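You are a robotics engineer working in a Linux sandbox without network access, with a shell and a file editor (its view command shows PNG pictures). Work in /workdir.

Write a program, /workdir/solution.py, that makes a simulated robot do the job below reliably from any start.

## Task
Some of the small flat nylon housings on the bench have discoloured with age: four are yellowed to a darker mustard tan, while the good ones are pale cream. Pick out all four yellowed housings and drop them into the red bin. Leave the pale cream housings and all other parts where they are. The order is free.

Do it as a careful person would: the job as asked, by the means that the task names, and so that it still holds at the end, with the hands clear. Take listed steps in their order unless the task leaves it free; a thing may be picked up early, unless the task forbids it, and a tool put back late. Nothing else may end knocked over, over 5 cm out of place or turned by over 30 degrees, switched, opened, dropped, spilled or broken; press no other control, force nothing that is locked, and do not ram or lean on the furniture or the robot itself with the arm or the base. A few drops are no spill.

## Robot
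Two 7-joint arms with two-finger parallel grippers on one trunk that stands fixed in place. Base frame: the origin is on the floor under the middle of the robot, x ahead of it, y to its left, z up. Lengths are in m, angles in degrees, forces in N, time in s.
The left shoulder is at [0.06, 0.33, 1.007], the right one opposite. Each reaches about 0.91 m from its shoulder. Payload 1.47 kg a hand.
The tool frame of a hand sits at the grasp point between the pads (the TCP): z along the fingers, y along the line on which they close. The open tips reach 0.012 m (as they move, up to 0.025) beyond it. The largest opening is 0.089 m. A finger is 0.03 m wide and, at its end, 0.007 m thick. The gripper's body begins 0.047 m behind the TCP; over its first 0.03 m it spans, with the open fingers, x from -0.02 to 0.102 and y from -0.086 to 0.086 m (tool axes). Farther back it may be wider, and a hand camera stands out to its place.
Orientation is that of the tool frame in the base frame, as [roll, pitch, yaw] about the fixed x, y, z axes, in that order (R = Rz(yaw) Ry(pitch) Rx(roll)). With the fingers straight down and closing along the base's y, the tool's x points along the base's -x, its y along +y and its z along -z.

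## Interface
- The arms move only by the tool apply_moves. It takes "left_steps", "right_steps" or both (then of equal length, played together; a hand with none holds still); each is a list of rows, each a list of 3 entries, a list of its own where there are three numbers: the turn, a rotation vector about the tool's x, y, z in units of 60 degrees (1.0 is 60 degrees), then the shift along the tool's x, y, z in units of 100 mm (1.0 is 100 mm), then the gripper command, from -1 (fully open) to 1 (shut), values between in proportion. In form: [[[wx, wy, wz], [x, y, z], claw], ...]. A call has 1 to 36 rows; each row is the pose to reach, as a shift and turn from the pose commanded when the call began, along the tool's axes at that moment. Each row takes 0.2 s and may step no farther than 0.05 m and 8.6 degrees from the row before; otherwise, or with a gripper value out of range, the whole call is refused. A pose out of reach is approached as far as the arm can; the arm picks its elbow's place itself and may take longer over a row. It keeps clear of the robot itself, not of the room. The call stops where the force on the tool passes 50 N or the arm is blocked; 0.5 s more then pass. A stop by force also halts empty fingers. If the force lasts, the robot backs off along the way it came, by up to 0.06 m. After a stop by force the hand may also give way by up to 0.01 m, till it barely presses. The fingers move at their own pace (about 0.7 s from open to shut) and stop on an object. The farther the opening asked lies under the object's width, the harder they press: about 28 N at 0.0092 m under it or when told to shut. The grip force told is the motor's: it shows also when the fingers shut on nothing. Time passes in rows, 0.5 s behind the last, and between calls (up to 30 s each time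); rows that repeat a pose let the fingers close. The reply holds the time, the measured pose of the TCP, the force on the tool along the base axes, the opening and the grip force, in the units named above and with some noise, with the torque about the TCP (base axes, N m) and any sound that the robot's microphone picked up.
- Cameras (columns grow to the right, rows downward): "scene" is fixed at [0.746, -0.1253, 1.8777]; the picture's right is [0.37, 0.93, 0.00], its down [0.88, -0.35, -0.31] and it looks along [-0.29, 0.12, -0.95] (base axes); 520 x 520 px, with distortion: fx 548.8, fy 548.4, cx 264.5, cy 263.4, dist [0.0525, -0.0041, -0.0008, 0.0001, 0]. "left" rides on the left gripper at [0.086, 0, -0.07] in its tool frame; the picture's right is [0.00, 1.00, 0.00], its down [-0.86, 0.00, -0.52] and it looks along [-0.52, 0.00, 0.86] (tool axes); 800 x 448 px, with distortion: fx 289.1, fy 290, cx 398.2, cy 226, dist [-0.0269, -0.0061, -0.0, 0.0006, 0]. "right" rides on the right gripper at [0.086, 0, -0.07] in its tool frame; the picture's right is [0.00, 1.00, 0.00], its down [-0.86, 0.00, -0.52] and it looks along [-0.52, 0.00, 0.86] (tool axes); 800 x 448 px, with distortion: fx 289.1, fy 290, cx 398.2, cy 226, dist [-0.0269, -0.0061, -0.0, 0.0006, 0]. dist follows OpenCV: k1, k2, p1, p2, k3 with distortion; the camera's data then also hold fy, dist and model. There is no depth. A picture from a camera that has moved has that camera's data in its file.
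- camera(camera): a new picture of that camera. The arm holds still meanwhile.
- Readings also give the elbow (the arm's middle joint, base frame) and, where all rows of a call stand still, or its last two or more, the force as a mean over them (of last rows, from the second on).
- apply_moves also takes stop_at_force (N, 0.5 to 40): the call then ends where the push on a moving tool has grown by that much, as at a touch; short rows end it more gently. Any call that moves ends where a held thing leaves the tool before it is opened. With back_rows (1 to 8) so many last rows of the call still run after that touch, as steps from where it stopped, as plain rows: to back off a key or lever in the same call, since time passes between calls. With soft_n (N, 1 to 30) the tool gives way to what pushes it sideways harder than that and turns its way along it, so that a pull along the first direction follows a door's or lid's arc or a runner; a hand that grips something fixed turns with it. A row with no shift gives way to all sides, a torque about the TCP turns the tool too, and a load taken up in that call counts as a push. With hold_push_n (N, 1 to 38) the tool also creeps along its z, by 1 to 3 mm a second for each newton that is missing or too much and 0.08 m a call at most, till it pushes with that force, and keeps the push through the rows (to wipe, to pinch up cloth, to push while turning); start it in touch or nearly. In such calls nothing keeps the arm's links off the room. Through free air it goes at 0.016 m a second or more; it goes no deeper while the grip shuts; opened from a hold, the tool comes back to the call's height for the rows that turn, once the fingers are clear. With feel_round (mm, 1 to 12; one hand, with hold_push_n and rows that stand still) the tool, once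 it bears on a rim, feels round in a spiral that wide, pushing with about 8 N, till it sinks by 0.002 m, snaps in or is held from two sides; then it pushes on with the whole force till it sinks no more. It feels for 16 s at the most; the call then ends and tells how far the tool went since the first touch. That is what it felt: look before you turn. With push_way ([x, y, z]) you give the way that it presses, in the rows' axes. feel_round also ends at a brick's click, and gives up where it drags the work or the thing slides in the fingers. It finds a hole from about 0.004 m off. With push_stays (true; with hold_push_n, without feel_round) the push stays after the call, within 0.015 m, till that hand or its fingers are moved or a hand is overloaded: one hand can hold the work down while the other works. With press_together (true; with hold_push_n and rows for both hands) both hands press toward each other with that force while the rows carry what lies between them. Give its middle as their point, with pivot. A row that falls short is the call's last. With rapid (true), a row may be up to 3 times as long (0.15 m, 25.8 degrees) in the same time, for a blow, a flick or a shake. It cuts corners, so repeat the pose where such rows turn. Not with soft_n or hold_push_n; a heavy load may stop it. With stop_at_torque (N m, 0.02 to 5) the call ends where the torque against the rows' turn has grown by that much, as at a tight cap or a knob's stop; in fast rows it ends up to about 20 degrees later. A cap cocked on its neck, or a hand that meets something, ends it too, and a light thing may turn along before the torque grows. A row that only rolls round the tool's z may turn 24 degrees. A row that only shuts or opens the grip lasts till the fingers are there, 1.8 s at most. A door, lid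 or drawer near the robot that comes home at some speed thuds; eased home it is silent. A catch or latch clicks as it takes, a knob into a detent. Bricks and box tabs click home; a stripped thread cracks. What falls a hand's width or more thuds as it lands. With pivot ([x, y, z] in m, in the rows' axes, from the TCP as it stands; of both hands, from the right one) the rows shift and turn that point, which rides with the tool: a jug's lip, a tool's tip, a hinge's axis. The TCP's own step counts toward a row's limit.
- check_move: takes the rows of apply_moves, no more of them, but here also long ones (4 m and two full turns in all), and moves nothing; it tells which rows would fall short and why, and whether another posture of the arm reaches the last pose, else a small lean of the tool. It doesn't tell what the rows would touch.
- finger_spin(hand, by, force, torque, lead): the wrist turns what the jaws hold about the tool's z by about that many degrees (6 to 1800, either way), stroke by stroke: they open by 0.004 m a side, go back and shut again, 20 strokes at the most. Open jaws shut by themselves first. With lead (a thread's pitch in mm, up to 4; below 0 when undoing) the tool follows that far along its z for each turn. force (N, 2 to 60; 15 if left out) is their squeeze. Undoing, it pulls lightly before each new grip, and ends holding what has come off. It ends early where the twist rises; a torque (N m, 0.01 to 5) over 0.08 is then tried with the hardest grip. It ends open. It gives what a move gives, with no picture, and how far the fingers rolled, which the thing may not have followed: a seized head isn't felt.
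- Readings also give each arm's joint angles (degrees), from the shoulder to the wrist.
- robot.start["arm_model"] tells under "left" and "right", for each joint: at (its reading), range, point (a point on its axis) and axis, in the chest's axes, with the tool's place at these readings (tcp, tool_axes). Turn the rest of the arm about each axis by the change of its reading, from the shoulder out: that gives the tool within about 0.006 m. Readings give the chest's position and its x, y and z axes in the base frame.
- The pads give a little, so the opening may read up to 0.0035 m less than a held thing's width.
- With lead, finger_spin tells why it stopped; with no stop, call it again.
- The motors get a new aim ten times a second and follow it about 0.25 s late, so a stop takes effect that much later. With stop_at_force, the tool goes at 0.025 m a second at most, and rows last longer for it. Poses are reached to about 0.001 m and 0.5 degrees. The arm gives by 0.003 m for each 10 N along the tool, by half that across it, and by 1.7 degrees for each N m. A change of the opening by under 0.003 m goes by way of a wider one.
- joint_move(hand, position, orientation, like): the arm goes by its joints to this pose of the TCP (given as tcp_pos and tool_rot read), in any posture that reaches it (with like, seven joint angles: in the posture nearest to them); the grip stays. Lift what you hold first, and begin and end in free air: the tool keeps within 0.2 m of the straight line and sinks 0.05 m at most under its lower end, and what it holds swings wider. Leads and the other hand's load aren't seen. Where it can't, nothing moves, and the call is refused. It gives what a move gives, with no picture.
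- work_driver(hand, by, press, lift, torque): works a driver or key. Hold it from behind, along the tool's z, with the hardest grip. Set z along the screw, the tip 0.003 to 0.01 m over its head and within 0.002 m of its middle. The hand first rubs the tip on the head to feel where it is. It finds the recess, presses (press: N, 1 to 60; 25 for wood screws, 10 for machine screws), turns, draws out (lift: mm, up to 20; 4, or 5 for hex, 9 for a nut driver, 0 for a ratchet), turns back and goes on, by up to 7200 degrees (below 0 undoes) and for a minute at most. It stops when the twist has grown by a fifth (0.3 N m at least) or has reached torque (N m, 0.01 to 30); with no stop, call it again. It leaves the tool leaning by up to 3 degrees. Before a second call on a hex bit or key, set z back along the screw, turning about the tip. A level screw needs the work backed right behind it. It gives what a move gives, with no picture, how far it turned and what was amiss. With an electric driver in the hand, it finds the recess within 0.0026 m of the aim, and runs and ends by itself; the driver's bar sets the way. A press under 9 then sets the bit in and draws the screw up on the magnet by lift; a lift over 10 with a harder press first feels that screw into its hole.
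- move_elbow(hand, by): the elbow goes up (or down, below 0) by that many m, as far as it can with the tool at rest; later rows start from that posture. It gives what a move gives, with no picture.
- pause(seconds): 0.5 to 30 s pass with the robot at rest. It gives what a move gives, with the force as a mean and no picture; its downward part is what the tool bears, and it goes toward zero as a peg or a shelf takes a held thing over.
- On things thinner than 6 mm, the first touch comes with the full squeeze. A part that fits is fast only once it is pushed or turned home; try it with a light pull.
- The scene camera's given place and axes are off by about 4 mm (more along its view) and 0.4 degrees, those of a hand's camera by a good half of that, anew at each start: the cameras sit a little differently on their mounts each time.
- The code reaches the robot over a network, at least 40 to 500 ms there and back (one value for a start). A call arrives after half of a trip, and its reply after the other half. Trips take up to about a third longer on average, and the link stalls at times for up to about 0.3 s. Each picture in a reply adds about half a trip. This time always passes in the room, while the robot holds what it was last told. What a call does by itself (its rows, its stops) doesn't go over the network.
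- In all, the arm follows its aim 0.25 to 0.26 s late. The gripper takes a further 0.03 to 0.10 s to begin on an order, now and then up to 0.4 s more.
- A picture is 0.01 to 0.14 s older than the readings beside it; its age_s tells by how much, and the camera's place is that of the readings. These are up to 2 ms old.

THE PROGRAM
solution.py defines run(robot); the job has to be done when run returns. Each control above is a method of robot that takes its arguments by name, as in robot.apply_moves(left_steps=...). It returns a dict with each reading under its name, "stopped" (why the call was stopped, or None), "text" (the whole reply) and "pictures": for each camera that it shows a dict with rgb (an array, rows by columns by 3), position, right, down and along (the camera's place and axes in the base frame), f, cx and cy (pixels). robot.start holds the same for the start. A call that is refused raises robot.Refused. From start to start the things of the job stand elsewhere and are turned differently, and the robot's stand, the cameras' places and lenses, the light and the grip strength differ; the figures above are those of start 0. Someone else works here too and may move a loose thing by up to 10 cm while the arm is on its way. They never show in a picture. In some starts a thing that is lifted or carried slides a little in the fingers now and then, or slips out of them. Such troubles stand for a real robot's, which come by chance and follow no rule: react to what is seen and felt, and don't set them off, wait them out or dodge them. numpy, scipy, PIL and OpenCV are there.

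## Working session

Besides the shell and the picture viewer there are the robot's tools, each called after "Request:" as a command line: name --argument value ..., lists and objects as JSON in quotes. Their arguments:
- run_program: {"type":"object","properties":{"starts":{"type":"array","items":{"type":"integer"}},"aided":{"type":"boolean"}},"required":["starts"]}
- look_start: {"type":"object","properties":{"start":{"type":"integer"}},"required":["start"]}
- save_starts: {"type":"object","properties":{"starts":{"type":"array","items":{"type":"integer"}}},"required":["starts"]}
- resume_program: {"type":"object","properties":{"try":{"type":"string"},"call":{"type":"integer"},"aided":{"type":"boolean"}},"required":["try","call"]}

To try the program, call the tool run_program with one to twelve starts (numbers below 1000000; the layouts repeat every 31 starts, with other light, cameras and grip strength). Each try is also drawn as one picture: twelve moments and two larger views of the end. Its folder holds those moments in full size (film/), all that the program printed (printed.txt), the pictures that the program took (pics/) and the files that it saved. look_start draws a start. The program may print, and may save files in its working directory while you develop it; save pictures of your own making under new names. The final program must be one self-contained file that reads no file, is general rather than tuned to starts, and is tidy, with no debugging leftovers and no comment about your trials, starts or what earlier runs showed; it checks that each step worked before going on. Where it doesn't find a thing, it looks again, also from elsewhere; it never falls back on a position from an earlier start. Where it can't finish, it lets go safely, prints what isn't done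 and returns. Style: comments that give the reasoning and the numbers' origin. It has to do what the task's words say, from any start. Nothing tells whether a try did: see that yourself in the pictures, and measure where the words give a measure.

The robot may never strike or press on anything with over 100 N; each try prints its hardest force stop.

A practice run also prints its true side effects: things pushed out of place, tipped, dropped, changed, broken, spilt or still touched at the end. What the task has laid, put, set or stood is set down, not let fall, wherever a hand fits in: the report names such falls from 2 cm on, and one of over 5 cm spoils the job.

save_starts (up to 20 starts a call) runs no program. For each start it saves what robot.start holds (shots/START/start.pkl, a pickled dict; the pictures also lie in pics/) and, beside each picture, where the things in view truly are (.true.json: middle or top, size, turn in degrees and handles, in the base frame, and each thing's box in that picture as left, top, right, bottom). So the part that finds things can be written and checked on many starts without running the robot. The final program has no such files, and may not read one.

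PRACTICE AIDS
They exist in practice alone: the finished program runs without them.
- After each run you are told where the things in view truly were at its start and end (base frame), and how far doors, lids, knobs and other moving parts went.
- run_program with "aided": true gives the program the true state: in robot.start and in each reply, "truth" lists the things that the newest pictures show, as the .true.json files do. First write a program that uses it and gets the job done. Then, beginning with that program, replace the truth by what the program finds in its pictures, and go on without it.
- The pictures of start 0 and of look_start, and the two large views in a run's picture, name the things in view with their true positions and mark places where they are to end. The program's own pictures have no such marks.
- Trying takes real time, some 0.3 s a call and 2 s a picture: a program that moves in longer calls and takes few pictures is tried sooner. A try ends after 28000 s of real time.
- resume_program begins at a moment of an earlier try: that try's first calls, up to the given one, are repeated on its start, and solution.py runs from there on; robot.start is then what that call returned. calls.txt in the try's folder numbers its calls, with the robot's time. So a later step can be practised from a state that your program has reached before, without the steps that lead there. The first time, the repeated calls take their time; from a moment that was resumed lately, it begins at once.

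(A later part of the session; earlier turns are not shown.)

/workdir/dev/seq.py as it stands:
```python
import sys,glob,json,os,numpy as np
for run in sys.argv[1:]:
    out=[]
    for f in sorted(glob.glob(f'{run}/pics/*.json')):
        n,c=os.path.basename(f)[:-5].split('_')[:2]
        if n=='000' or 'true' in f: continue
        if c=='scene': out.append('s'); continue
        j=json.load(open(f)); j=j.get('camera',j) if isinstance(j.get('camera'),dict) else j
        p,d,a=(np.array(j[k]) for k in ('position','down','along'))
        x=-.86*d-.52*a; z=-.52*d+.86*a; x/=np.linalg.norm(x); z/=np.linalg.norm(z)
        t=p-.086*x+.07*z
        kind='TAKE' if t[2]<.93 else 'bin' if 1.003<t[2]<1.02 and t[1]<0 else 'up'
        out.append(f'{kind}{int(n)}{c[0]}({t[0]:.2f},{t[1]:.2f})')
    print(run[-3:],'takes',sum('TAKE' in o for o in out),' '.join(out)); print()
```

View /workdir/dev/a.png

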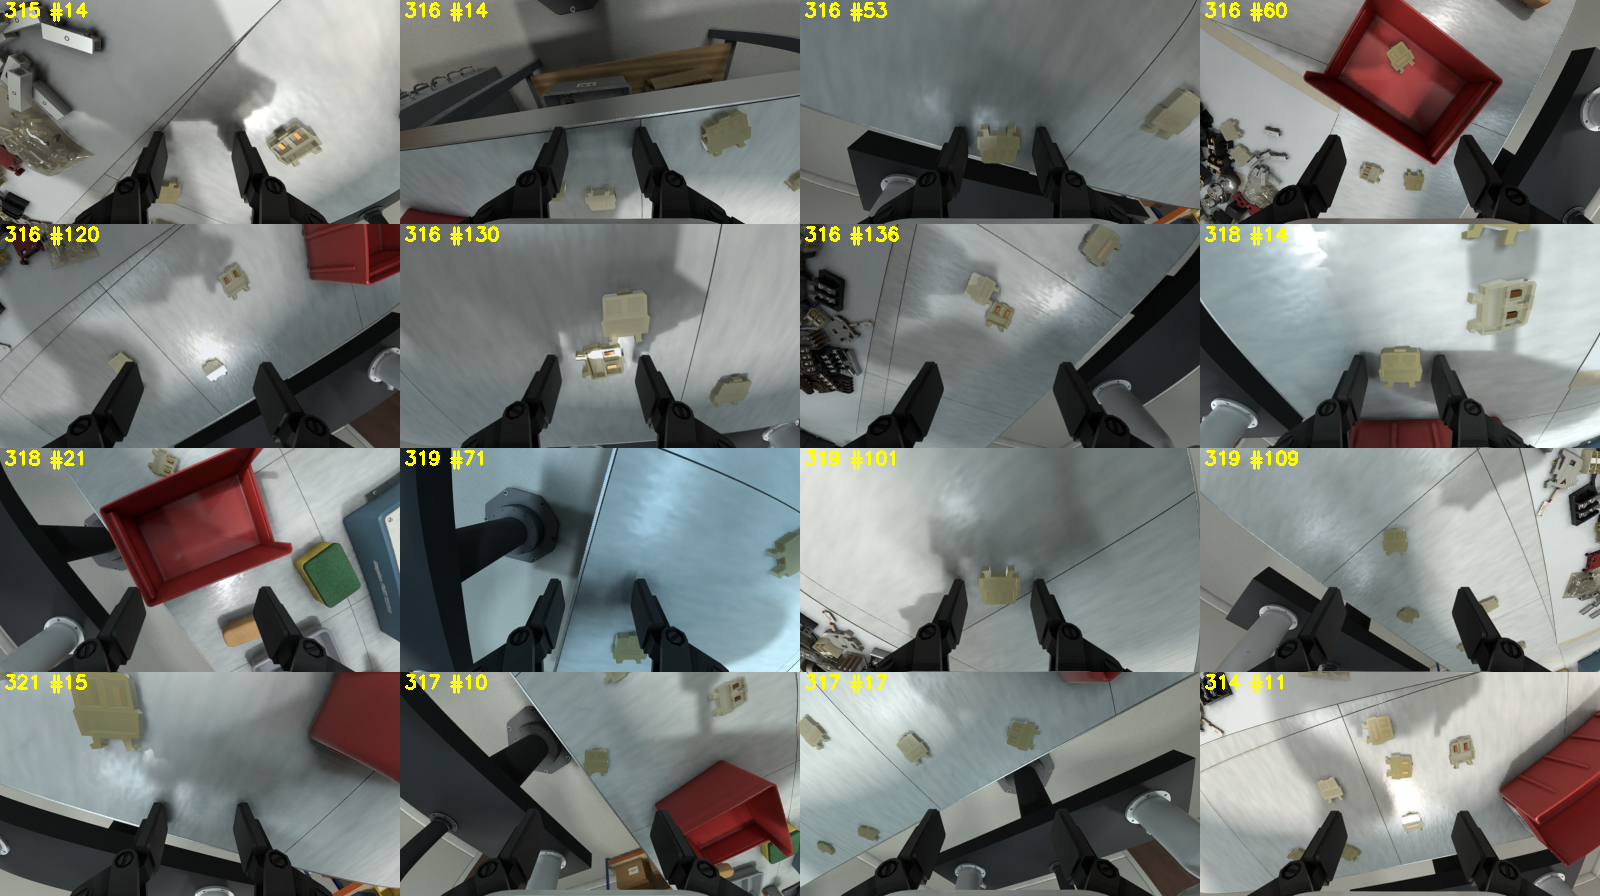

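Request:
run_program --starts '[322,323,324,325,326,327,328,329,330,331,332,333]'

```text
start 322: the program ran to its end; ended at 178 s after 92 calls; force stops 0; side effects: none; picture: runs/020_start322/film.png
truly, at the start (base frame, m): yellowed nylon housing middle [0.534, -0.069, 0.864], turned 17.0 degrees; red scrap bin middle [0.527, -0.186, 0.9], turned 87.0 degrees; yellowed nylon housing middle [0.498, 0.237, 0.864], turned -85.0 degrees; yellowed nylon housing middle [0.525, 0.318, 0.864], turned -120.0 degrees; yellowed nylon housing middle [0.46, -0.003, 0.864], turned 105.0 degrees; pale nylon housing middle [0.534, 0.09, 0.864], turned -90.0 degrees; pale nylon housing middle [0.634, 0.2, 0.864], turned -90.0 degrees; pale nylon housing middle [0.633, -0.01, 0.864], turned -90.0 degrees
truly, at the end (base frame, m): yellowed nylon housing middle [0.549, -0.207, 0.868], turned 0.0 degrees; red scrap bin middle [0.527, -0.186, 0.9], turned 87.0 degrees; yellowed nylon housing middle [0.505, -0.166, 0.868], turned -162.0 degrees; yellowed nylon housing middle [0.553, -0.157, 0.868], turned 176.0 degrees; yellowed nylon housing middle [0.504, -0.209, 0.868], turned 109.0 degrees; nail brush middle [0.54, -0.38, 0.877], turned -10.0 degrees; parts tray middle [0.58, -0.55, 0.875], turned -90.0 degrees; degreaser spray bottle middle [0.71, -0.7, 0.972], turned -80.0 degrees; green pass bin middle [0.58, -0.83, 0.9], turned -90.0 degrees
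truly, parts that move: degreaser spray bottle trigger turns from 0 (shut) to 20 (open) degrees: -0 at the start, -0 to -0 on the way, -0 at the end; tester power switch turns from -25 (shut) to 25 (open) degrees: -25 at the start, -25 to -25 on the way, -25 at the end; tester range dial turns from -80 (shut) to 80 (open) degrees: -80 at the start, -80 to -80 on the way, -80 at the end; coil test key slides from 0 (shut) to 4 (open) mm: -0 at the start, -0 to -0 on the way, -0 at the end; lamp test key slides from 0 (shut) to 4 (open) mm: -0 at the start, -0 to -0 on the way, -0 at the end
Done: 4 yellowed housings went into the bin, 4 can be told apart there, and none is seen on the bench.

start 323: the program ran to its end; ended at 181 s after 96 calls; force stops 0; side effects: none; picture: runs/020_start323/film.png
truly, at the start (base frame, m): yellowed nylon housing middle [0.46, -0.107, 0.864], turned 23.0 degrees; red scrap bin middle [0.584, -0.253, 0.9], turned 171.0 degrees; yellowed nylon housing middle [0.441, 0.189, 0.864], turned -152.0 degrees; yellowed nylon housing middle [0.632, 0.435, 0.864], turned -180.0 degrees; yellowed nylon housing middle [0.636, 0.24, 0.864], turned 141.0 degrees; pale nylon housing middle [0.484, 0.04, 0.864], turned -90.0 degrees; pale nylon housing middle [0.583, -0.06, 0.864], turned -90.0 degrees; pale nylon housing middle [0.584, 0.15, 0.864], turned -90.0 degrees
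truly, at the end (base frame, m): yellowed nylon housing middle [0.612, -0.237, 0.868], turned 58.0 degrees; red scrap bin middle [0.584, -0.253, 0.9], turned 171.0 degrees; yellowed nylon housing middle [0.598, -0.278, 0.868], turned 110.0 degrees; yellowed nylon housing middle [0.551, -0.26, 0.868], turned 78.0 degrees; yellowed nylon housing middle [0.567, -0.227, 0.868], turned -118.0 degrees; nail brush middle [0.49, -0.43, 0.877], turned -10.0 degrees; parts tray middle [0.53, -0.6, 0.875], turned -90.0 degrees; sponge middle [0.65, -0.42, 0.876]
truly, parts that move: kitchen scale tare button slides from 0 (shut) to 2 (open) mm: -0 at the start, -0 to -0 on the way, -0 at the end; degreaser spray bottle trigger turns from 0 (shut) to 20 (open) degrees: -0 at the start, -0 to -0 on the way, -0 at the end; tester power switch turns from -25 (shut) to 25 (open) degrees: -25 at the start, -25 to -25 on the way, -25 at the end; tester range dial turns from -80 (shut) to 80 (open) degrees: -80 at the start, -80 to -80 on the way, -80 at the end; coil test key slides from 0 (shut) to 4 (open) mm: -0 at the start, -0 to -0 on the way, -0 at the end; front contact leaf slides from 0 (shut) to 7 (open) mm: -0 at the start, -0 to -0 on the way, -0 at the end
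Done: 4 yellowed housings went into the bin, 4 can be told apart there, and none is seen on the bench.

start 324: the program ran to its end; ended at 178 s after 107 calls; force stops 0; side effects: none; picture: runs/020_start324/film.png
truly, at the start (base frame, m): yellowed nylon housing middle [0.649, 0.04, 0.864], turned -157.0 degrees; red scrap bin middle [0.551, -0.229, 0.9], turned -133.0 degrees; yellowed nylon housing middle [0.569, 0.192, 0.864], turned -91.0 degrees; yellowed nylon housing middle [0.536, 0.421, 0.864], turned -120.0 degrees; yellowed nylon housing middle [0.503, 0.316, 0.864], turned -146.0 degrees; pale nylon housing middle [0.534, 0.04, 0.864], turned -90.0 degrees; pale nylon housing middle [0.633, -0.06, 0.864], turned -90.0 degrees
truly, at the end (base frame, m): yellowed nylon housing middle [0.514, -0.246, 0.868], turned 132.0 degrees; red scrap bin middle [0.551, -0.229, 0.9], turned -133.0 degrees; yellowed nylon housing middle [0.544, -0.254, 0.873], turned -65.0 degrees; yellowed nylon housing middle [0.55, -0.184, 0.873], turned 79.0 degrees; yellowed nylon housing middle [0.568, -0.212, 0.868], turned -109.0 degrees; nail brush middle [0.54, -0.43, 0.877], turned -10.0 degrees; parts tray middle [0.58, -0.6, 0.875], turned -90.0 degrees; degreaser spray bottle trigger middle [0.705, -0.72, 1.04], turned to -0.0 degrees (shut 0.0, open 20.0); sponge middle [0.7, -0.42, 0.876]
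truly, parts that move: kitchen scale tare button slides from 0 (shut) to 2 (open) mm: -0 at the start, -0 to -0 on the way, -0 at the end; degreaser spray bottle trigger turns from 0 (shut) to 20 (open) degrees: -0 at the start, -0 to -0 on the way, -0 at the end; tester power switch turns from -25 (shut) to 25 (open) degrees: -25 at the start, -25 to -25 on the way, -25 at the end; tester range dial turns from -80 (shut) to 80 (open) degrees: -80 at the start, -80 to -80 on the way, -80 at the end
Done: 4 yellowed housings went into the bin, 4 can be told apart there, and none is seen on the bench.

start 325: the program ran to its end; ended at 150 s after 86 calls; force stops 0; side effects: none; picture: runs/020_start325/film.png
truly, at the start (base frame, m): yellowed nylon housing middle [0.696, -0.058, 0.864], turned 74.0 degrees; red scrap bin middle [0.533, -0.276, 0.9], turned 175.0 degrees; yellowed nylon housing middle [0.463, 0.103, 0.864], turned 89.0 degrees; yellowed nylon housing middle [0.688, 0.201, 0.864], turned -170.0 degrees; yellowed nylon housing middle [0.555, 0.353, 0.864], turned -118.0 degrees; pale nylon housing middle [0.534, 0.04, 0.864], turned -90.0 degrees
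truly, at the end (base frame, m): yellowed nylon housing middle [0.549, -0.255, 0.868], turned 58.0 degrees; red scrap bin middle [0.533, -0.276, 0.9], turned 175.0 degrees; yellowed nylon housing middle [0.561, -0.302, 0.868], turned 60.0 degrees; yellowed nylon housing middle [0.506, -0.256, 0.872], turned -110.0 degrees; yellowed nylon housing middle [0.516, -0.297, 0.868], turned -111.0 degrees; nail brush middle [0.54, -0.43, 0.877], turned -10.0 degrees; parts tray middle [0.58, -0.6, 0.875], turned -90.0 degrees; degreaser spray bottle trigger middle [0.705, -0.72, 1.04], turned to -0.0 degrees (shut 0.0, open 20.0); sponge middle [0.7, -0.42, 0.876]
truly, parts that move: kitchen scale tare button slides from 0 (shut) to 2 (open) mm: -0 at the start, -0 to -0 on the way, -0 at the end; degreaser spray bottle trigger turns from 0 (shut) to 20 (open) degrees: -0 at the start, -0 to -0 on the way, -0 at the end; tester power switch turns from -25 (shut) to 25 (open) degrees: -25 at the start, -25 to -25 on the way, -25 at the end; tester range dial turns from -80 (shut) to 80 (open) degrees: -80 at the start, -80 to -80 on the way, -80 at the end; coil test key slides from 0 (shut) to 4 (open) mm: -0 at the start, -0 to -0 on the way, -0 at the end; lamp test key slides from 0 (shut) to 4 (open) mm: -0 at the start, -0 to -0 on the way, -0 at the end
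Done: 4 yellowed housings went into the bin, 4 can be told apart there, and none is seen on the bench.

start 326: the program ran to its end; ended at 146 s after 85 calls; force stops 0; side effects: none; picture: runs/020_start326/film.png
truly, at the start (base frame, m): yellowed nylon housing middle [0.572, -0.086, 0.864], turned -101.0 degrees; red scrap bin middle [0.525, -0.278, 0.9], turned 113.0 degrees; yellowed nylon housing middle [0.678, -0.178, 0.864], turned -34.0 degrees; yellowed nylon housing middle [0.472, 0.383, 0.864], turned -101.0 degrees; yellowed nylon housing middle [0.568, 0.093, 0.864], turned 126.0 degrees; pale nylon housing middle [0.533, -0.01, 0.864], turned -90.0 degrees
truly, at the end (base frame, m): yellowed nylon housing middle [0.508, -0.304, 0.868], turned -146.0 degrees; red scrap bin middle [0.525, -0.278, 0.9], turned 113.0 degrees; yellowed nylon housing middle [0.544, -0.288, 0.868], turned 6.0 degrees; yellowed nylon housing middle [0.497, -0.26, 0.868], turned -164.0 degrees; yellowed nylon housing middle [0.531, -0.245, 0.868], turned 40.0 degrees; nail brush middle [0.54, -0.48, 0.877], turned -10.0 degrees; parts tray middle [0.58, -0.65, 0.875], turned -90.0 degrees; sponge middle [0.7, -0.47, 0.876]
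truly, parts that move: kitchen scale tare button slides from 0 (shut) to 2 (open) mm: -0 at the start, -0 to -0 on the way, -0 at the end; degreaser spray bottle trigger turns from 0 (shut) to 20 (open) degrees: -0 at the start, -0 to -0 on the way, -0 at the end; tester power switch turns from -25 (shut) to 25 (open) degrees: -25 at the start, -25 to -25 on the way, -25 at the end; tester range dial turns from -80 (shut) to 80 (open) degrees: -80 at the start, -80 to -80 on the way, -80 at the end; coil test key slides from 0 (shut) to 4 (open) mm: -0 at the start, -0 to -0 on the way, -0 at the end
Done: 4 yellowed housings went into the bin, 4 can be told apart there, and none is seen on the bench.

start 327: the program ran to its end; ended at 147 s after 81 calls; force stops 0; side effects: none; picture: runs/020_start327/film.png
truly, at the start (base frame, m): yellowed nylon housing middle [0.446, -0.021, 0.864], turned -54.0 degrees; red scrap bin middle [0.569, -0.168, 0.9], turned -93.0 degrees; yellowed nylon housing middle [0.568, 0.008, 0.864], turned 103.0 degrees; yellowed nylon housing middle [0.604, 0.247, 0.864], turned -148.0 degrees; yellowed nylon housing middle [0.414, 0.174, 0.864], turned 173.0 degrees; pale nylon housing middle [0.484, 0.04, 0.864], turned -90.0 degrees; pale nylon housing middle [0.584, -0.06, 0.864], turned -90.0 degrees; pale nylon housing middle [0.584, 0.15, 0.864], turned -90.0 degrees
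truly, at the end (base frame, m): yellowed nylon housing middle [0.557, -0.142, 0.868], turned -20.0 degrees; red scrap bin middle [0.569, -0.168, 0.9], turned -93.0 degrees; yellowed nylon housing middle [0.592, -0.148, 0.872], turned 153.0 degrees; yellowed nylon housing middle [0.6, -0.187, 0.868], turned -173.0 degrees; yellowed nylon housing middle [0.53, -0.194, 0.868], turned 160.0 degrees; nail brush middle [0.49, -0.43, 0.877], turned -10.0 degrees; parts tray middle [0.53, -0.6, 0.875], turned -90.0 degrees; sponge middle [0.65, -0.42, 0.876]
truly, parts that move: kitchen scale tare button slides from 0 (shut) to 2 (open) mm: -0 at the start, -0 to -0 on the way, -0 at the end; degreaser spray bottle trigger turns from 0 (shut) to 20 (open) degrees: -0 at the start, -0 to -0 on the way, -0 at the end; tester power switch turns from -25 (shut) to 25 (open) degrees: -25 at the start, -25 to -25 on the way, -25 at the end; tester range dial turns from -80 (shut) to 80 (open) degrees: -80 at the start, -80 to -80 on the way, -80 at the end
Done: 4 yellowed housings went into the bin, 4 can be told apart there, and none is seen on the bench.

start 328: the program ran to its end; ended at 170 s after 96 calls; force stops 0; side effects: none; picture: runs/020_start328/film.png
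truly, at the start (base frame, m): yellowed nylon housing middle [0.537, -0.048, 0.864], turned -51.0 degrees; red scrap bin middle [0.651, -0.176, 0.9], turned -7.0 degrees; yellowed nylon housing middle [0.453, 0.197, 0.864], turned -12.0 degrees; yellowed nylon housing middle [0.652, 0.395, 0.864], turned 45.0 degrees; yellowed nylon housing middle [0.464, 0.132, 0.864], turned -125.0 degrees; pale nylon housing middle [0.534, 0.09, 0.864], turned -90.0 degrees; pale nylon housing middle [0.633, -0.01, 0.864], turned -90.0 degrees
truly, at the end (base frame, m): yellowed nylon housing middle [0.624, -0.194, 0.868], turned -36.0 degrees; red scrap bin middle [0.651, -0.176, 0.9], turned -7.0 degrees; yellowed nylon housing middle [0.673, -0.203, 0.868], turned -73.0 degrees; yellowed nylon housing middle [0.682, -0.148, 0.872], turned 45.0 degrees; yellowed nylon housing middle [0.64, -0.15, 0.868], turned -122.0 degrees; nail brush middle [0.54, -0.38, 0.877], turned -10.0 degrees; parts tray middle [0.58, -0.55, 0.875], turned -90.0 degrees
truly, parts that move: degreaser spray bottle trigger turns from 0 (shut) to 20 (open) degrees: -0 at the start, -0 to -0 on the way, -0 at the end; tester power switch turns from -25 (shut) to 25 (open) degrees: -25 at the start, -25 to -25 on the way, -25 at the end; tester range dial turns from -80 (shut) to 80 (open) degrees: -80 at the start, -80 to -80 on the way, -80 at the end; coil test key slides from 0 (shut) to 4 (open) mm: -0 at the start, -0 to -0 on the way, -0 at the end
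Done: 4 yellowed housings went into the bin, 4 can be told apart there, and none is seen on the bench.

start 329: the program ran to its end; ended at 167 s after 82 calls; force stops 0; side effects: none; picture: runs/020_start329/film.png
truly, at the start (base frame, m): yellowed nylon housing middle [0.661, -0.049, 0.864], turned 4.0 degrees; red scrap bin middle [0.52, -0.15, 0.9], turned -78.0 degrees; yellowed nylon housing middle [0.644, 0.221, 0.864], turned -77.0 degrees; yellowed nylon housing middle [0.566, 0.46, 0.864], turned 152.0 degrees; yellowed nylon housing middle [0.567, 0.361, 0.864], turned 153.0 degrees; parts tray middle [0.53, -0.55, 0.875], turned -90.0 degrees; nail brush middle [0.49, -0.38, 0.877], turned -10.0 degrees; degreaser spray bottle middle [0.66, -0.7, 0.972], turned -80.0 degrees; pale nylon housing middle [0.484, 0.09, 0.864], turned -90.0 degrees; sponge middle [0.65, -0.37, 0.876]; pale nylon housing middle [0.584, 0.2, 0.864], turned -90.0 degrees
truly, at the end (base frame, m): yellowed nylon housing middle [0.486, -0.135, 0.868], turned -56.0 degrees; red scrap bin middle [0.52, -0.15, 0.9], turned -77.0 degrees; yellowed nylon housing middle [0.538, -0.127, 0.868], turned -148.0 degrees; yellowed nylon housing middle [0.505, -0.173, 0.868], turned 15.0 degrees; yellowed nylon housing middle [0.549, -0.175, 0.868], turned 43.0 degrees; parts tray middle [0.53, -0.55, 0.875], turned -90.0 degrees; nail brush middle [0.49, -0.38, 0.877], turned -10.0 degrees; degreaser spray bottle trigger middle [0.655, -0.67, 1.04], turned to -0.0 degrees (shut 0.0, open 20.0); degreaser spray bottle middle [0.66, -0.7, 0.972], turned -80.0 degrees; sponge middle [0.65, -0.37, 0.876]; green pass bin middle [0.53, -0.83, 0.9], turned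 -90.0 degrees; kitchen scale tare button middle [0.464, 0.895, 0.879], slid to -0.0 (shut 0.0, open 0.002)
truly, parts that move: kitchen scale tare button slides from 0 (shut) to 2 (open) mm: -0 at the start, -0 to -0 on the way, -0 at the end; tester power switch turns from -25 (shut) to 25 (open) degrees: -25 at the start, -25 to -25 on the way, -25 at the end; tester range dial turns from -80 (shut) to 80 (open) degrees: -80 at the start, -80 to -80 on the way, -80 at the end; degreaser spray bottle trigger turns from 0 (shut) to 20 (open) degrees: -0 at the start, -0 to -0 on the way, -0 at the end
Done: 4 yellowed housings went into the bin, 4 can be told apart there, and none is seen on the bench.

start 330: the program ran to its end; ended at 136 s after 83 calls; force stops 0; side effects: none; picture: runs/020_start330/film.png
truly, at the start (base frame, m): yellowed nylon housing middle [0.749, -0.035, 0.864], turned 31.0 degrees; red scrap bin middle [0.57, -0.198, 0.9], turned 11.0 degrees; yellowed nylon housing middle [0.736, 0.073, 0.864], turned -89.0 degrees; yellowed nylon housing middle [0.644, 0.185, 0.864], turned 37.0 degrees; yellowed nylon housing middle [0.583, 0.321, 0.864], turned 88.0 degrees; pale nylon housing middle [0.584, -0.01, 0.864], turned -90.0 degrees
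truly, at the end (base frame, m): yellowed nylon housing middle [0.54, -0.235, 0.868], turned 26.0 degrees; red scrap bin middle [0.57, -0.198, 0.9], turned 11.0 degrees; yellowed nylon housing middle [0.531, -0.173, 0.868], turned -112.0 degrees; yellowed nylon housing middle [0.598, -0.219, 0.868], turned 100.0 degrees; yellowed nylon housing middle [0.598, -0.18, 0.868], turned 72.0 degrees; nail brush middle [0.59, -0.48, 0.877], turned -10.0 degrees; parts tray middle [0.63, -0.65, 0.875], turned -90.0 degrees
truly, parts that move: kitchen scale tare button slides from 0 (shut) to 2 (open) mm: -0 at the start, -0 to -0 on the way, -0 at the end; tester power switch turns from -25 (shut) to 25 (open) degrees: -25 at the start, -25 to -25 on the way, -25 at the end
Done: 4 yellowed housings went into the bin, 4 can be told apart there, and none is seen on the bench.

start 331: the program ran to its end; ended at 200 s after 116 calls; force stops 0; side effects: none; picture: runs/020_start331/film.png
truly, at the start (base frame, m): yellowed nylon housing middle [0.749, -0.038, 0.864], turned -160.0 degrees; red scrap bin middle [0.599, -0.216, 0.9], turned -83.0 degrees; yellowed nylon housing middle [0.547, 0.114, 0.864], turned 158.0 degrees; yellowed nylon housing middle [0.762, 0.378, 0.864], turned 36.0 degrees; yellowed nylon housing middle [0.526, 0.03, 0.864], turned -71.0 degrees; pale nylon housing middle [0.584, -0.01, 0.864], turned -90.0 degrees
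truly, at the end (base frame, m): yellowed nylon housing middle [0.573, -0.207, 0.868], turned -114.0 degrees; red scrap bin middle [0.599, -0.216, 0.9], turned -83.0 degrees; yellowed nylon housing middle [0.618, -0.195, 0.872], turned 161.0 degrees; yellowed nylon housing middle [0.627, -0.19, 0.879], turned -41.0 degrees; yellowed nylon housing middle [0.627, -0.237, 0.868], turned 52.0 degrees; nail brush middle [0.59, -0.48, 0.877], turned -10.0 degrees; parts tray middle [0.63, -0.65, 0.875], turned -90.0 degrees; kitchen scale tare button middle [0.564, 0.795, 0.879], slid to -0.0 (shut 0.0, open 0.002)
truly, parts that move: kitchen scale tare button slides from 0 (shut) to 2 (open) mm: -0 at the start, -0 to -0 on the way, -0 at the end; tester power switch turns from -25 (shut) to 25 (open) degrees: -25 at the start, -25 to -25 on the way, -25 at the end; tester range dial turns from -80 (shut) to 80 (open) degrees: -80 at the start, -80 to -80 on the way, -80 at the end
Done: 4 yellowed housings went into the bin, 4 can be told apart there, and none is seen on the bench.

start 332: the program ran to its end; ended at 152 s after 86 calls; force stops 0; side effects: none; picture: runs/020_start332/film.png
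truly, at the start (base frame, m): yellowed nylon housing middle [0.656, -0.116, 0.864], turned 119.0 degrees; red scrap bin middle [0.548, -0.264, 0.9], turned 100.0 degrees; yellowed nylon housing middle [0.658, 0.102, 0.864], turned 105.0 degrees; yellowed nylon housing middle [0.404, 0.206, 0.864], turned -33.0 degrees; yellowed nylon housing middle [0.501, 0.354, 0.864], turned -105.0 degrees; pale nylon housing middle [0.484, 0.04, 0.864], turned -90.0 degrees; pale nylon housing middle [0.584, 0.15, 0.864], turned -90.0 degrees; pale nylon housing middle [0.583, -0.06, 0.864], turned -90.0 degrees
truly, at the end (base frame, m): yellowed nylon housing middle [0.58, -0.287, 0.868], turned 167.0 degrees; red scrap bin middle [0.548, -0.264, 0.9], turned 100.0 degrees; yellowed nylon housing middle [0.525, -0.245, 0.868], turned -166.0 degrees; yellowed nylon housing middle [0.536, -0.289, 0.868], turned -150.0 degrees; yellowed nylon housing middle [0.574, -0.241, 0.868], turned -150.0 degrees; nail brush middle [0.49, -0.43, 0.877], turned -10.0 degrees; parts tray middle [0.53, -0.6, 0.875], turned -90.0 degrees; sponge middle [0.65, -0.42, 0.876]; degreaser spray bottle middle [0.66, -0.75, 0.972], turned -80.0 degrees
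truly, parts that move: kitchen scale tare button slides from 0 (shut) to 2 (open) mm: -0 at the start, -0 to -0 on the way, -0 at the end; degreaser spray bottle trigger turns from 0 (shut) to 20 (open) degrees: -0 at the start, -0 to -0 on the way, -0 at the end; tester power switch turns from -25 (shut) to 25 (open) degrees: -25 at the start, -25 to -25 on the way, -25 at the end; tester range dial turns from -80 (shut) to 80 (open) degrees: -80 at the start, -80 to -80 on the way, -80 at the end; coil test key slides from 0 (shut) to 4 (open) mm: -0 at the start, -0 to -0 on the way, -0 at the end; lamp test key slides from 0 (shut) to 4 (open) mm: -0 at the start, -0 to -0 on the way, -0 at the end; front contact leaf slides from 0 (shut) to 7 (open) mm: -0 at the start, -0 to -0 on the way, -0 at the end
Done: 4 yellowed housings went into the bin, 4 can be told apart there, and none is seen on the bench.

start 333: the program ran to its end; ended at 167 s after 103 calls; force stops 0; side effects: none; picture: runs/020_start333/film.png
truly, at the start (base frame, m): yellowed nylon housing middle [0.461, -0.007, 0.864], turned 7.0 degrees; red scrap bin middle [0.56, -0.259, 0.9], turned 69.0 degrees; yellowed nylon housing middle [0.696, 0.19, 0.864], turned 141.0 degrees; yellowed nylon housing middle [0.494, 0.322, 0.864], turned 143.0 degrees; yellowed nylon housing middle [0.65, 0.261, 0.864], turned -83.0 degrees; pale nylon housing middle [0.534, -0.01, 0.864], turned -90.0 degrees; pale nylon housing middle [0.634, -0.11, 0.864], turned -90.0 degrees; pale nylon housing middle [0.634, 0.1, 0.864], turned -90.0 degrees
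truly, at the end (base frame, m): yellowed nylon housing middle [0.574, -0.286, 0.868], turned -23.0 degrees; red scrap bin middle [0.56, -0.259, 0.9], turned 69.0 degrees; yellowed nylon housing middle [0.545, -0.224, 0.868], turned -79.0 degrees; yellowed nylon housing middle [0.598, -0.255, 0.868], turned 70.0 degrees; yellowed nylon housing middle [0.534, -0.277, 0.868], turned 171.0 degrees; nail brush middle [0.54, -0.48, 0.877], turned -10.0 degrees; parts tray middle [0.58, -0.65, 0.875], turned -90.0 degrees; sponge middle [0.7, -0.47, 0.876]; degreaser spray bottle trigger middle [0.705, -0.77, 1.04], turned to -0.0 degrees (shut 0.0, open 20.0)
truly, parts that move: kitchen scale tare button slides from 0 (shut) to 2 (open) mm: -0 at the start, -0 to -0 on the way, -0 at the end; degreaser spray bottle trigger turns from 0 (shut) to 20 (open) degrees: -0 at the start, -0 to -0 on the way, -0 at the end; tester power switch turns from -25 (shut) to 25 (open) degrees: -25 at the start, -25 to -25 on the way, -25 at the end; tester range dial turns from -80 (shut) to 80 (open) degrees: -80 at the start, -80 to -80 on the way, -80 at the end; coil test key slides from 0 (shut) to 4 (open) mm: -0 at the start, -0 to -0 on the way, -0 at the end
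Done: 4 yellowed housings went into the bin, 4 can be told apart there, and none is seen on the bench.
```

```bash
cd /workdir && sed -i 's/{t\[1\]:.2f})/{t[1]:.2f}{",%.3f"%t[2] if kind=="TAKE" else ""})/' dev/seq.py && python3 dev/seq.py runs/020_start* | grep . | awk '$3!=4' ; python3 dev/seq.py runs/020_start* | grep . | awk '$3==4{printf "%s:%d/%d ", $1, gsub(/ bin/," bin"), gsub(/\) s bin/,") s bin")}'; echo; python3 dev/seq.py runs/019_start316 runs/019_start319 | grep -o 'TAKE[^ ]*' | tr '\n' ' '; md5sum solution.py runs/020_start333/solution.py runs/019_start310/solution.py
```

```text
324 takes 6 s up9l(0.65,0.04) s TAKE15l(0.65,0.04,0.886) up21l(0.52,-0.22) s bin29l(0.51,-0.19) up32l(0.57,0.20) up34l(0.50,0.11) s TAKE40l(0.57,0.20,0.885) up45l(0.54,-0.23) s bin54l(0.53,-0.19) up56l(0.50,0.32) s TAKE62l(0.50,0.32,0.885) up67l(0.55,-0.20) s bin75l(0.53,-0.20) up78l(0.54,0.43) s TAKE84l(0.53,0.42,0.885) up90l(0.54,0.13) up92l(0.55,0.29) s TAKE98l(0.55,0.29,0.885) up104l(0.54,0.02) up106l(0.56,0.24) s TAKE112l(0.55,0.24,0.885) up118l(0.54,-0.19) s bin126l(0.51,-0.18) s
328 takes 5 s up9r(0.54,-0.05) s TAKE15r(0.54,-0.05,0.885) up20r(0.63,-0.20) s up27r(0.63,-0.20) up31r(0.46,0.13) s TAKE37r(0.46,0.13,0.886) up42r(0.63,-0.15) s up49r(0.63,-0.15) up53r(0.45,0.20) s TAKE59r(0.45,0.19,0.885) up64r(0.67,-0.21) s bin72r(0.60,-0.20) up76l(0.65,0.39) s TAKE82l(0.65,0.40,0.885) up88l(0.66,0.10) s up92l(0.65,0.26) up94l(0.59,0.17) s TAKE100l(0.65,0.26,0.886) up104l(0.66,-0.16) s bin112l(0.61,-0.14) s
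331 takes 6 s up9r(0.72,-0.05) s TAKE15r(0.75,-0.04,0.889) up20r(0.57,-0.20) s bin28r(0.58,-0.27) up31r(0.53,0.03) s TAKE37r(0.52,0.03,0.885) up43r(0.52,0.03) s up48l(0.61,0.08) up50l(0.52,0.01) up52l(0.61,0.19) s TAKE58l(0.61,0.08,0.885) up63l(0.62,-0.22) s bin71l(0.56,-0.17) up77r(0.55,0.11) s TAKE83r(0.54,0.11,0.886) up88r(0.61,-0.19) s bin96r(0.58,-0.27) up100l(0.75,0.37) s TAKE106l(0.76,0.38,0.887) bin113l(0.56,-0.17) s up117r(0.61,-0.10) s TAKE122r(0.60,-0.11,0.886) up127r(0.62,-0.20) s bin135r(0.61,-0.28) s
333 takes 5 s up10r(0.46,-0.01) s TAKE16r(0.46,-0.01,0.886) up22r(0.58,-0.29) s bin30r(0.54,-0.32) up34l(0.70,0.19) up38l(0.63,0.10) s TAKE44l(0.70,0.19,0.885) up52l(0.70,0.19) s up55l(0.61,0.16) s TAKE61l(0.61,0.16,0.885) up68l(0.54,-0.22) s bin76l(0.52,-0.22) up79l(0.65,0.26) s TAKE85l(0.65,0.27,0.885) up90l(0.54,-0.26) s bin98l(0.53,-0.22) up102l(0.50,0.32) s TAKE108l(0.49,0.32,0.885) up112l(0.58,-0.25) s bin119l(0.53,-0.22) s
322:4/4 323:4/4 325:4/4 326:4/4 327:4/4 329:4/4 330:4/4 332:4/4 
TAKE14r(0.39,0.10,0.886) TAKE31r(0.46,0.04,0.886) TAKE53r(0.41,0.21,0.885) TAKE70r(0.51,-0.02,0.886) TAKE93l(0.50,0.34,0.885) TAKE114l(0.49,0.40,0.886) TAKE130l(0.55,0.22,0.895) TAKE141l(0.55,0.22,0.885) TAKE17r(0.70,-0.15,0.888) TAKE46l(0.56,0.21,0.885) TAKE71r(0.45,0.24,0.888) TAKE101l(0.59,0.32,0.893) TAKE114l(0.58,0.32,0.885) TAKE138r(0.50,0.18,0.887) 6447e6c864bba761cfc82db8e40863b7  solution.py
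6447e6c864bba761cfc82db8e40863b7  runs/020_start333/solution.py
6447e6c864bba761cfc82db8e40863b7  runs/019_start310/solution.py
```

```bash
cd /workdir && python3 - <<'E'
import cv2,numpy as np,glob
L=[(324,84),(324,90),(324,98),(324,104),(328,82),(328,88),(331,106),(331,113),(331,37),(333,44),(316,114),(333,119)]
ims=[]
for s,n in L:
    f=glob.glob(f'runs/0[12][90]_start{s}/pics/{n:03d}_*.png')[0]; im=cv2.resize(cv2.imread(f),(360,202),interpolation=cv2.INTER_AREA)
    cv2.putText(im,f'{s} #{n}',(4,16),0,.6,(0,255,255),2); ims.append(im)
cv2.imwrite('dev/a.png',np.vstack([np.hstack(ims[k:k+4]) for k in range(0,12,4)]))
E
```

```text
(no output)
```

View /workdir/dev/a.png

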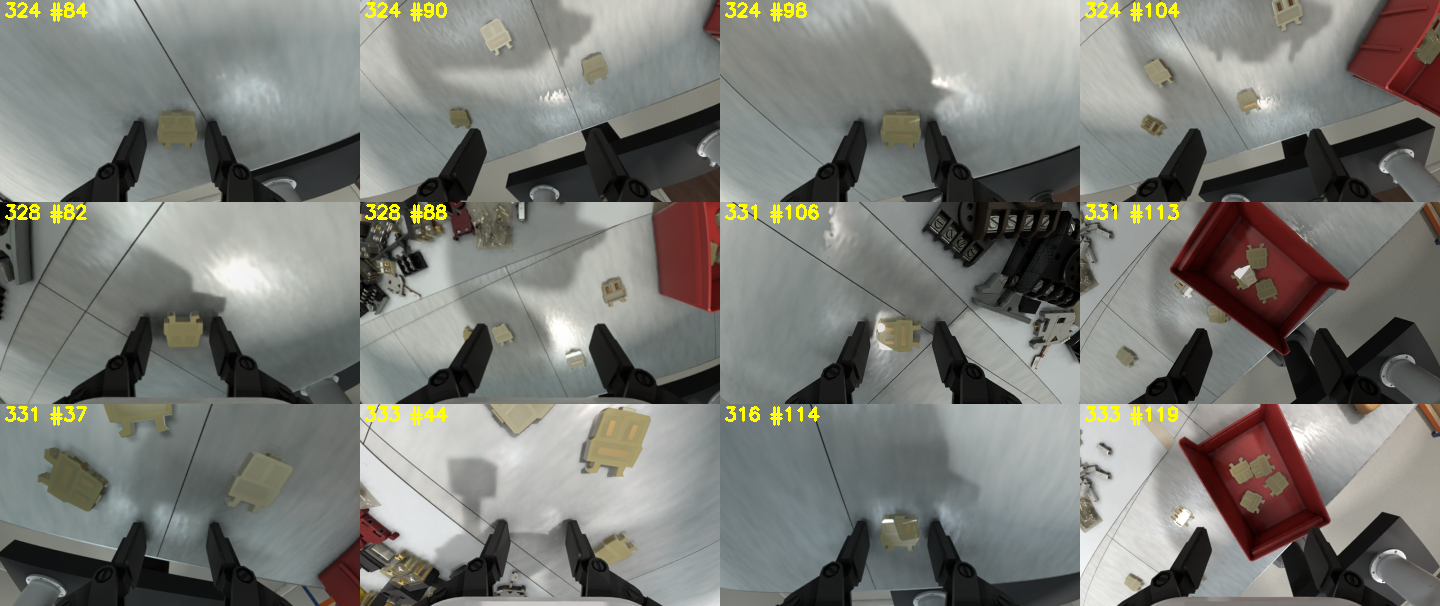

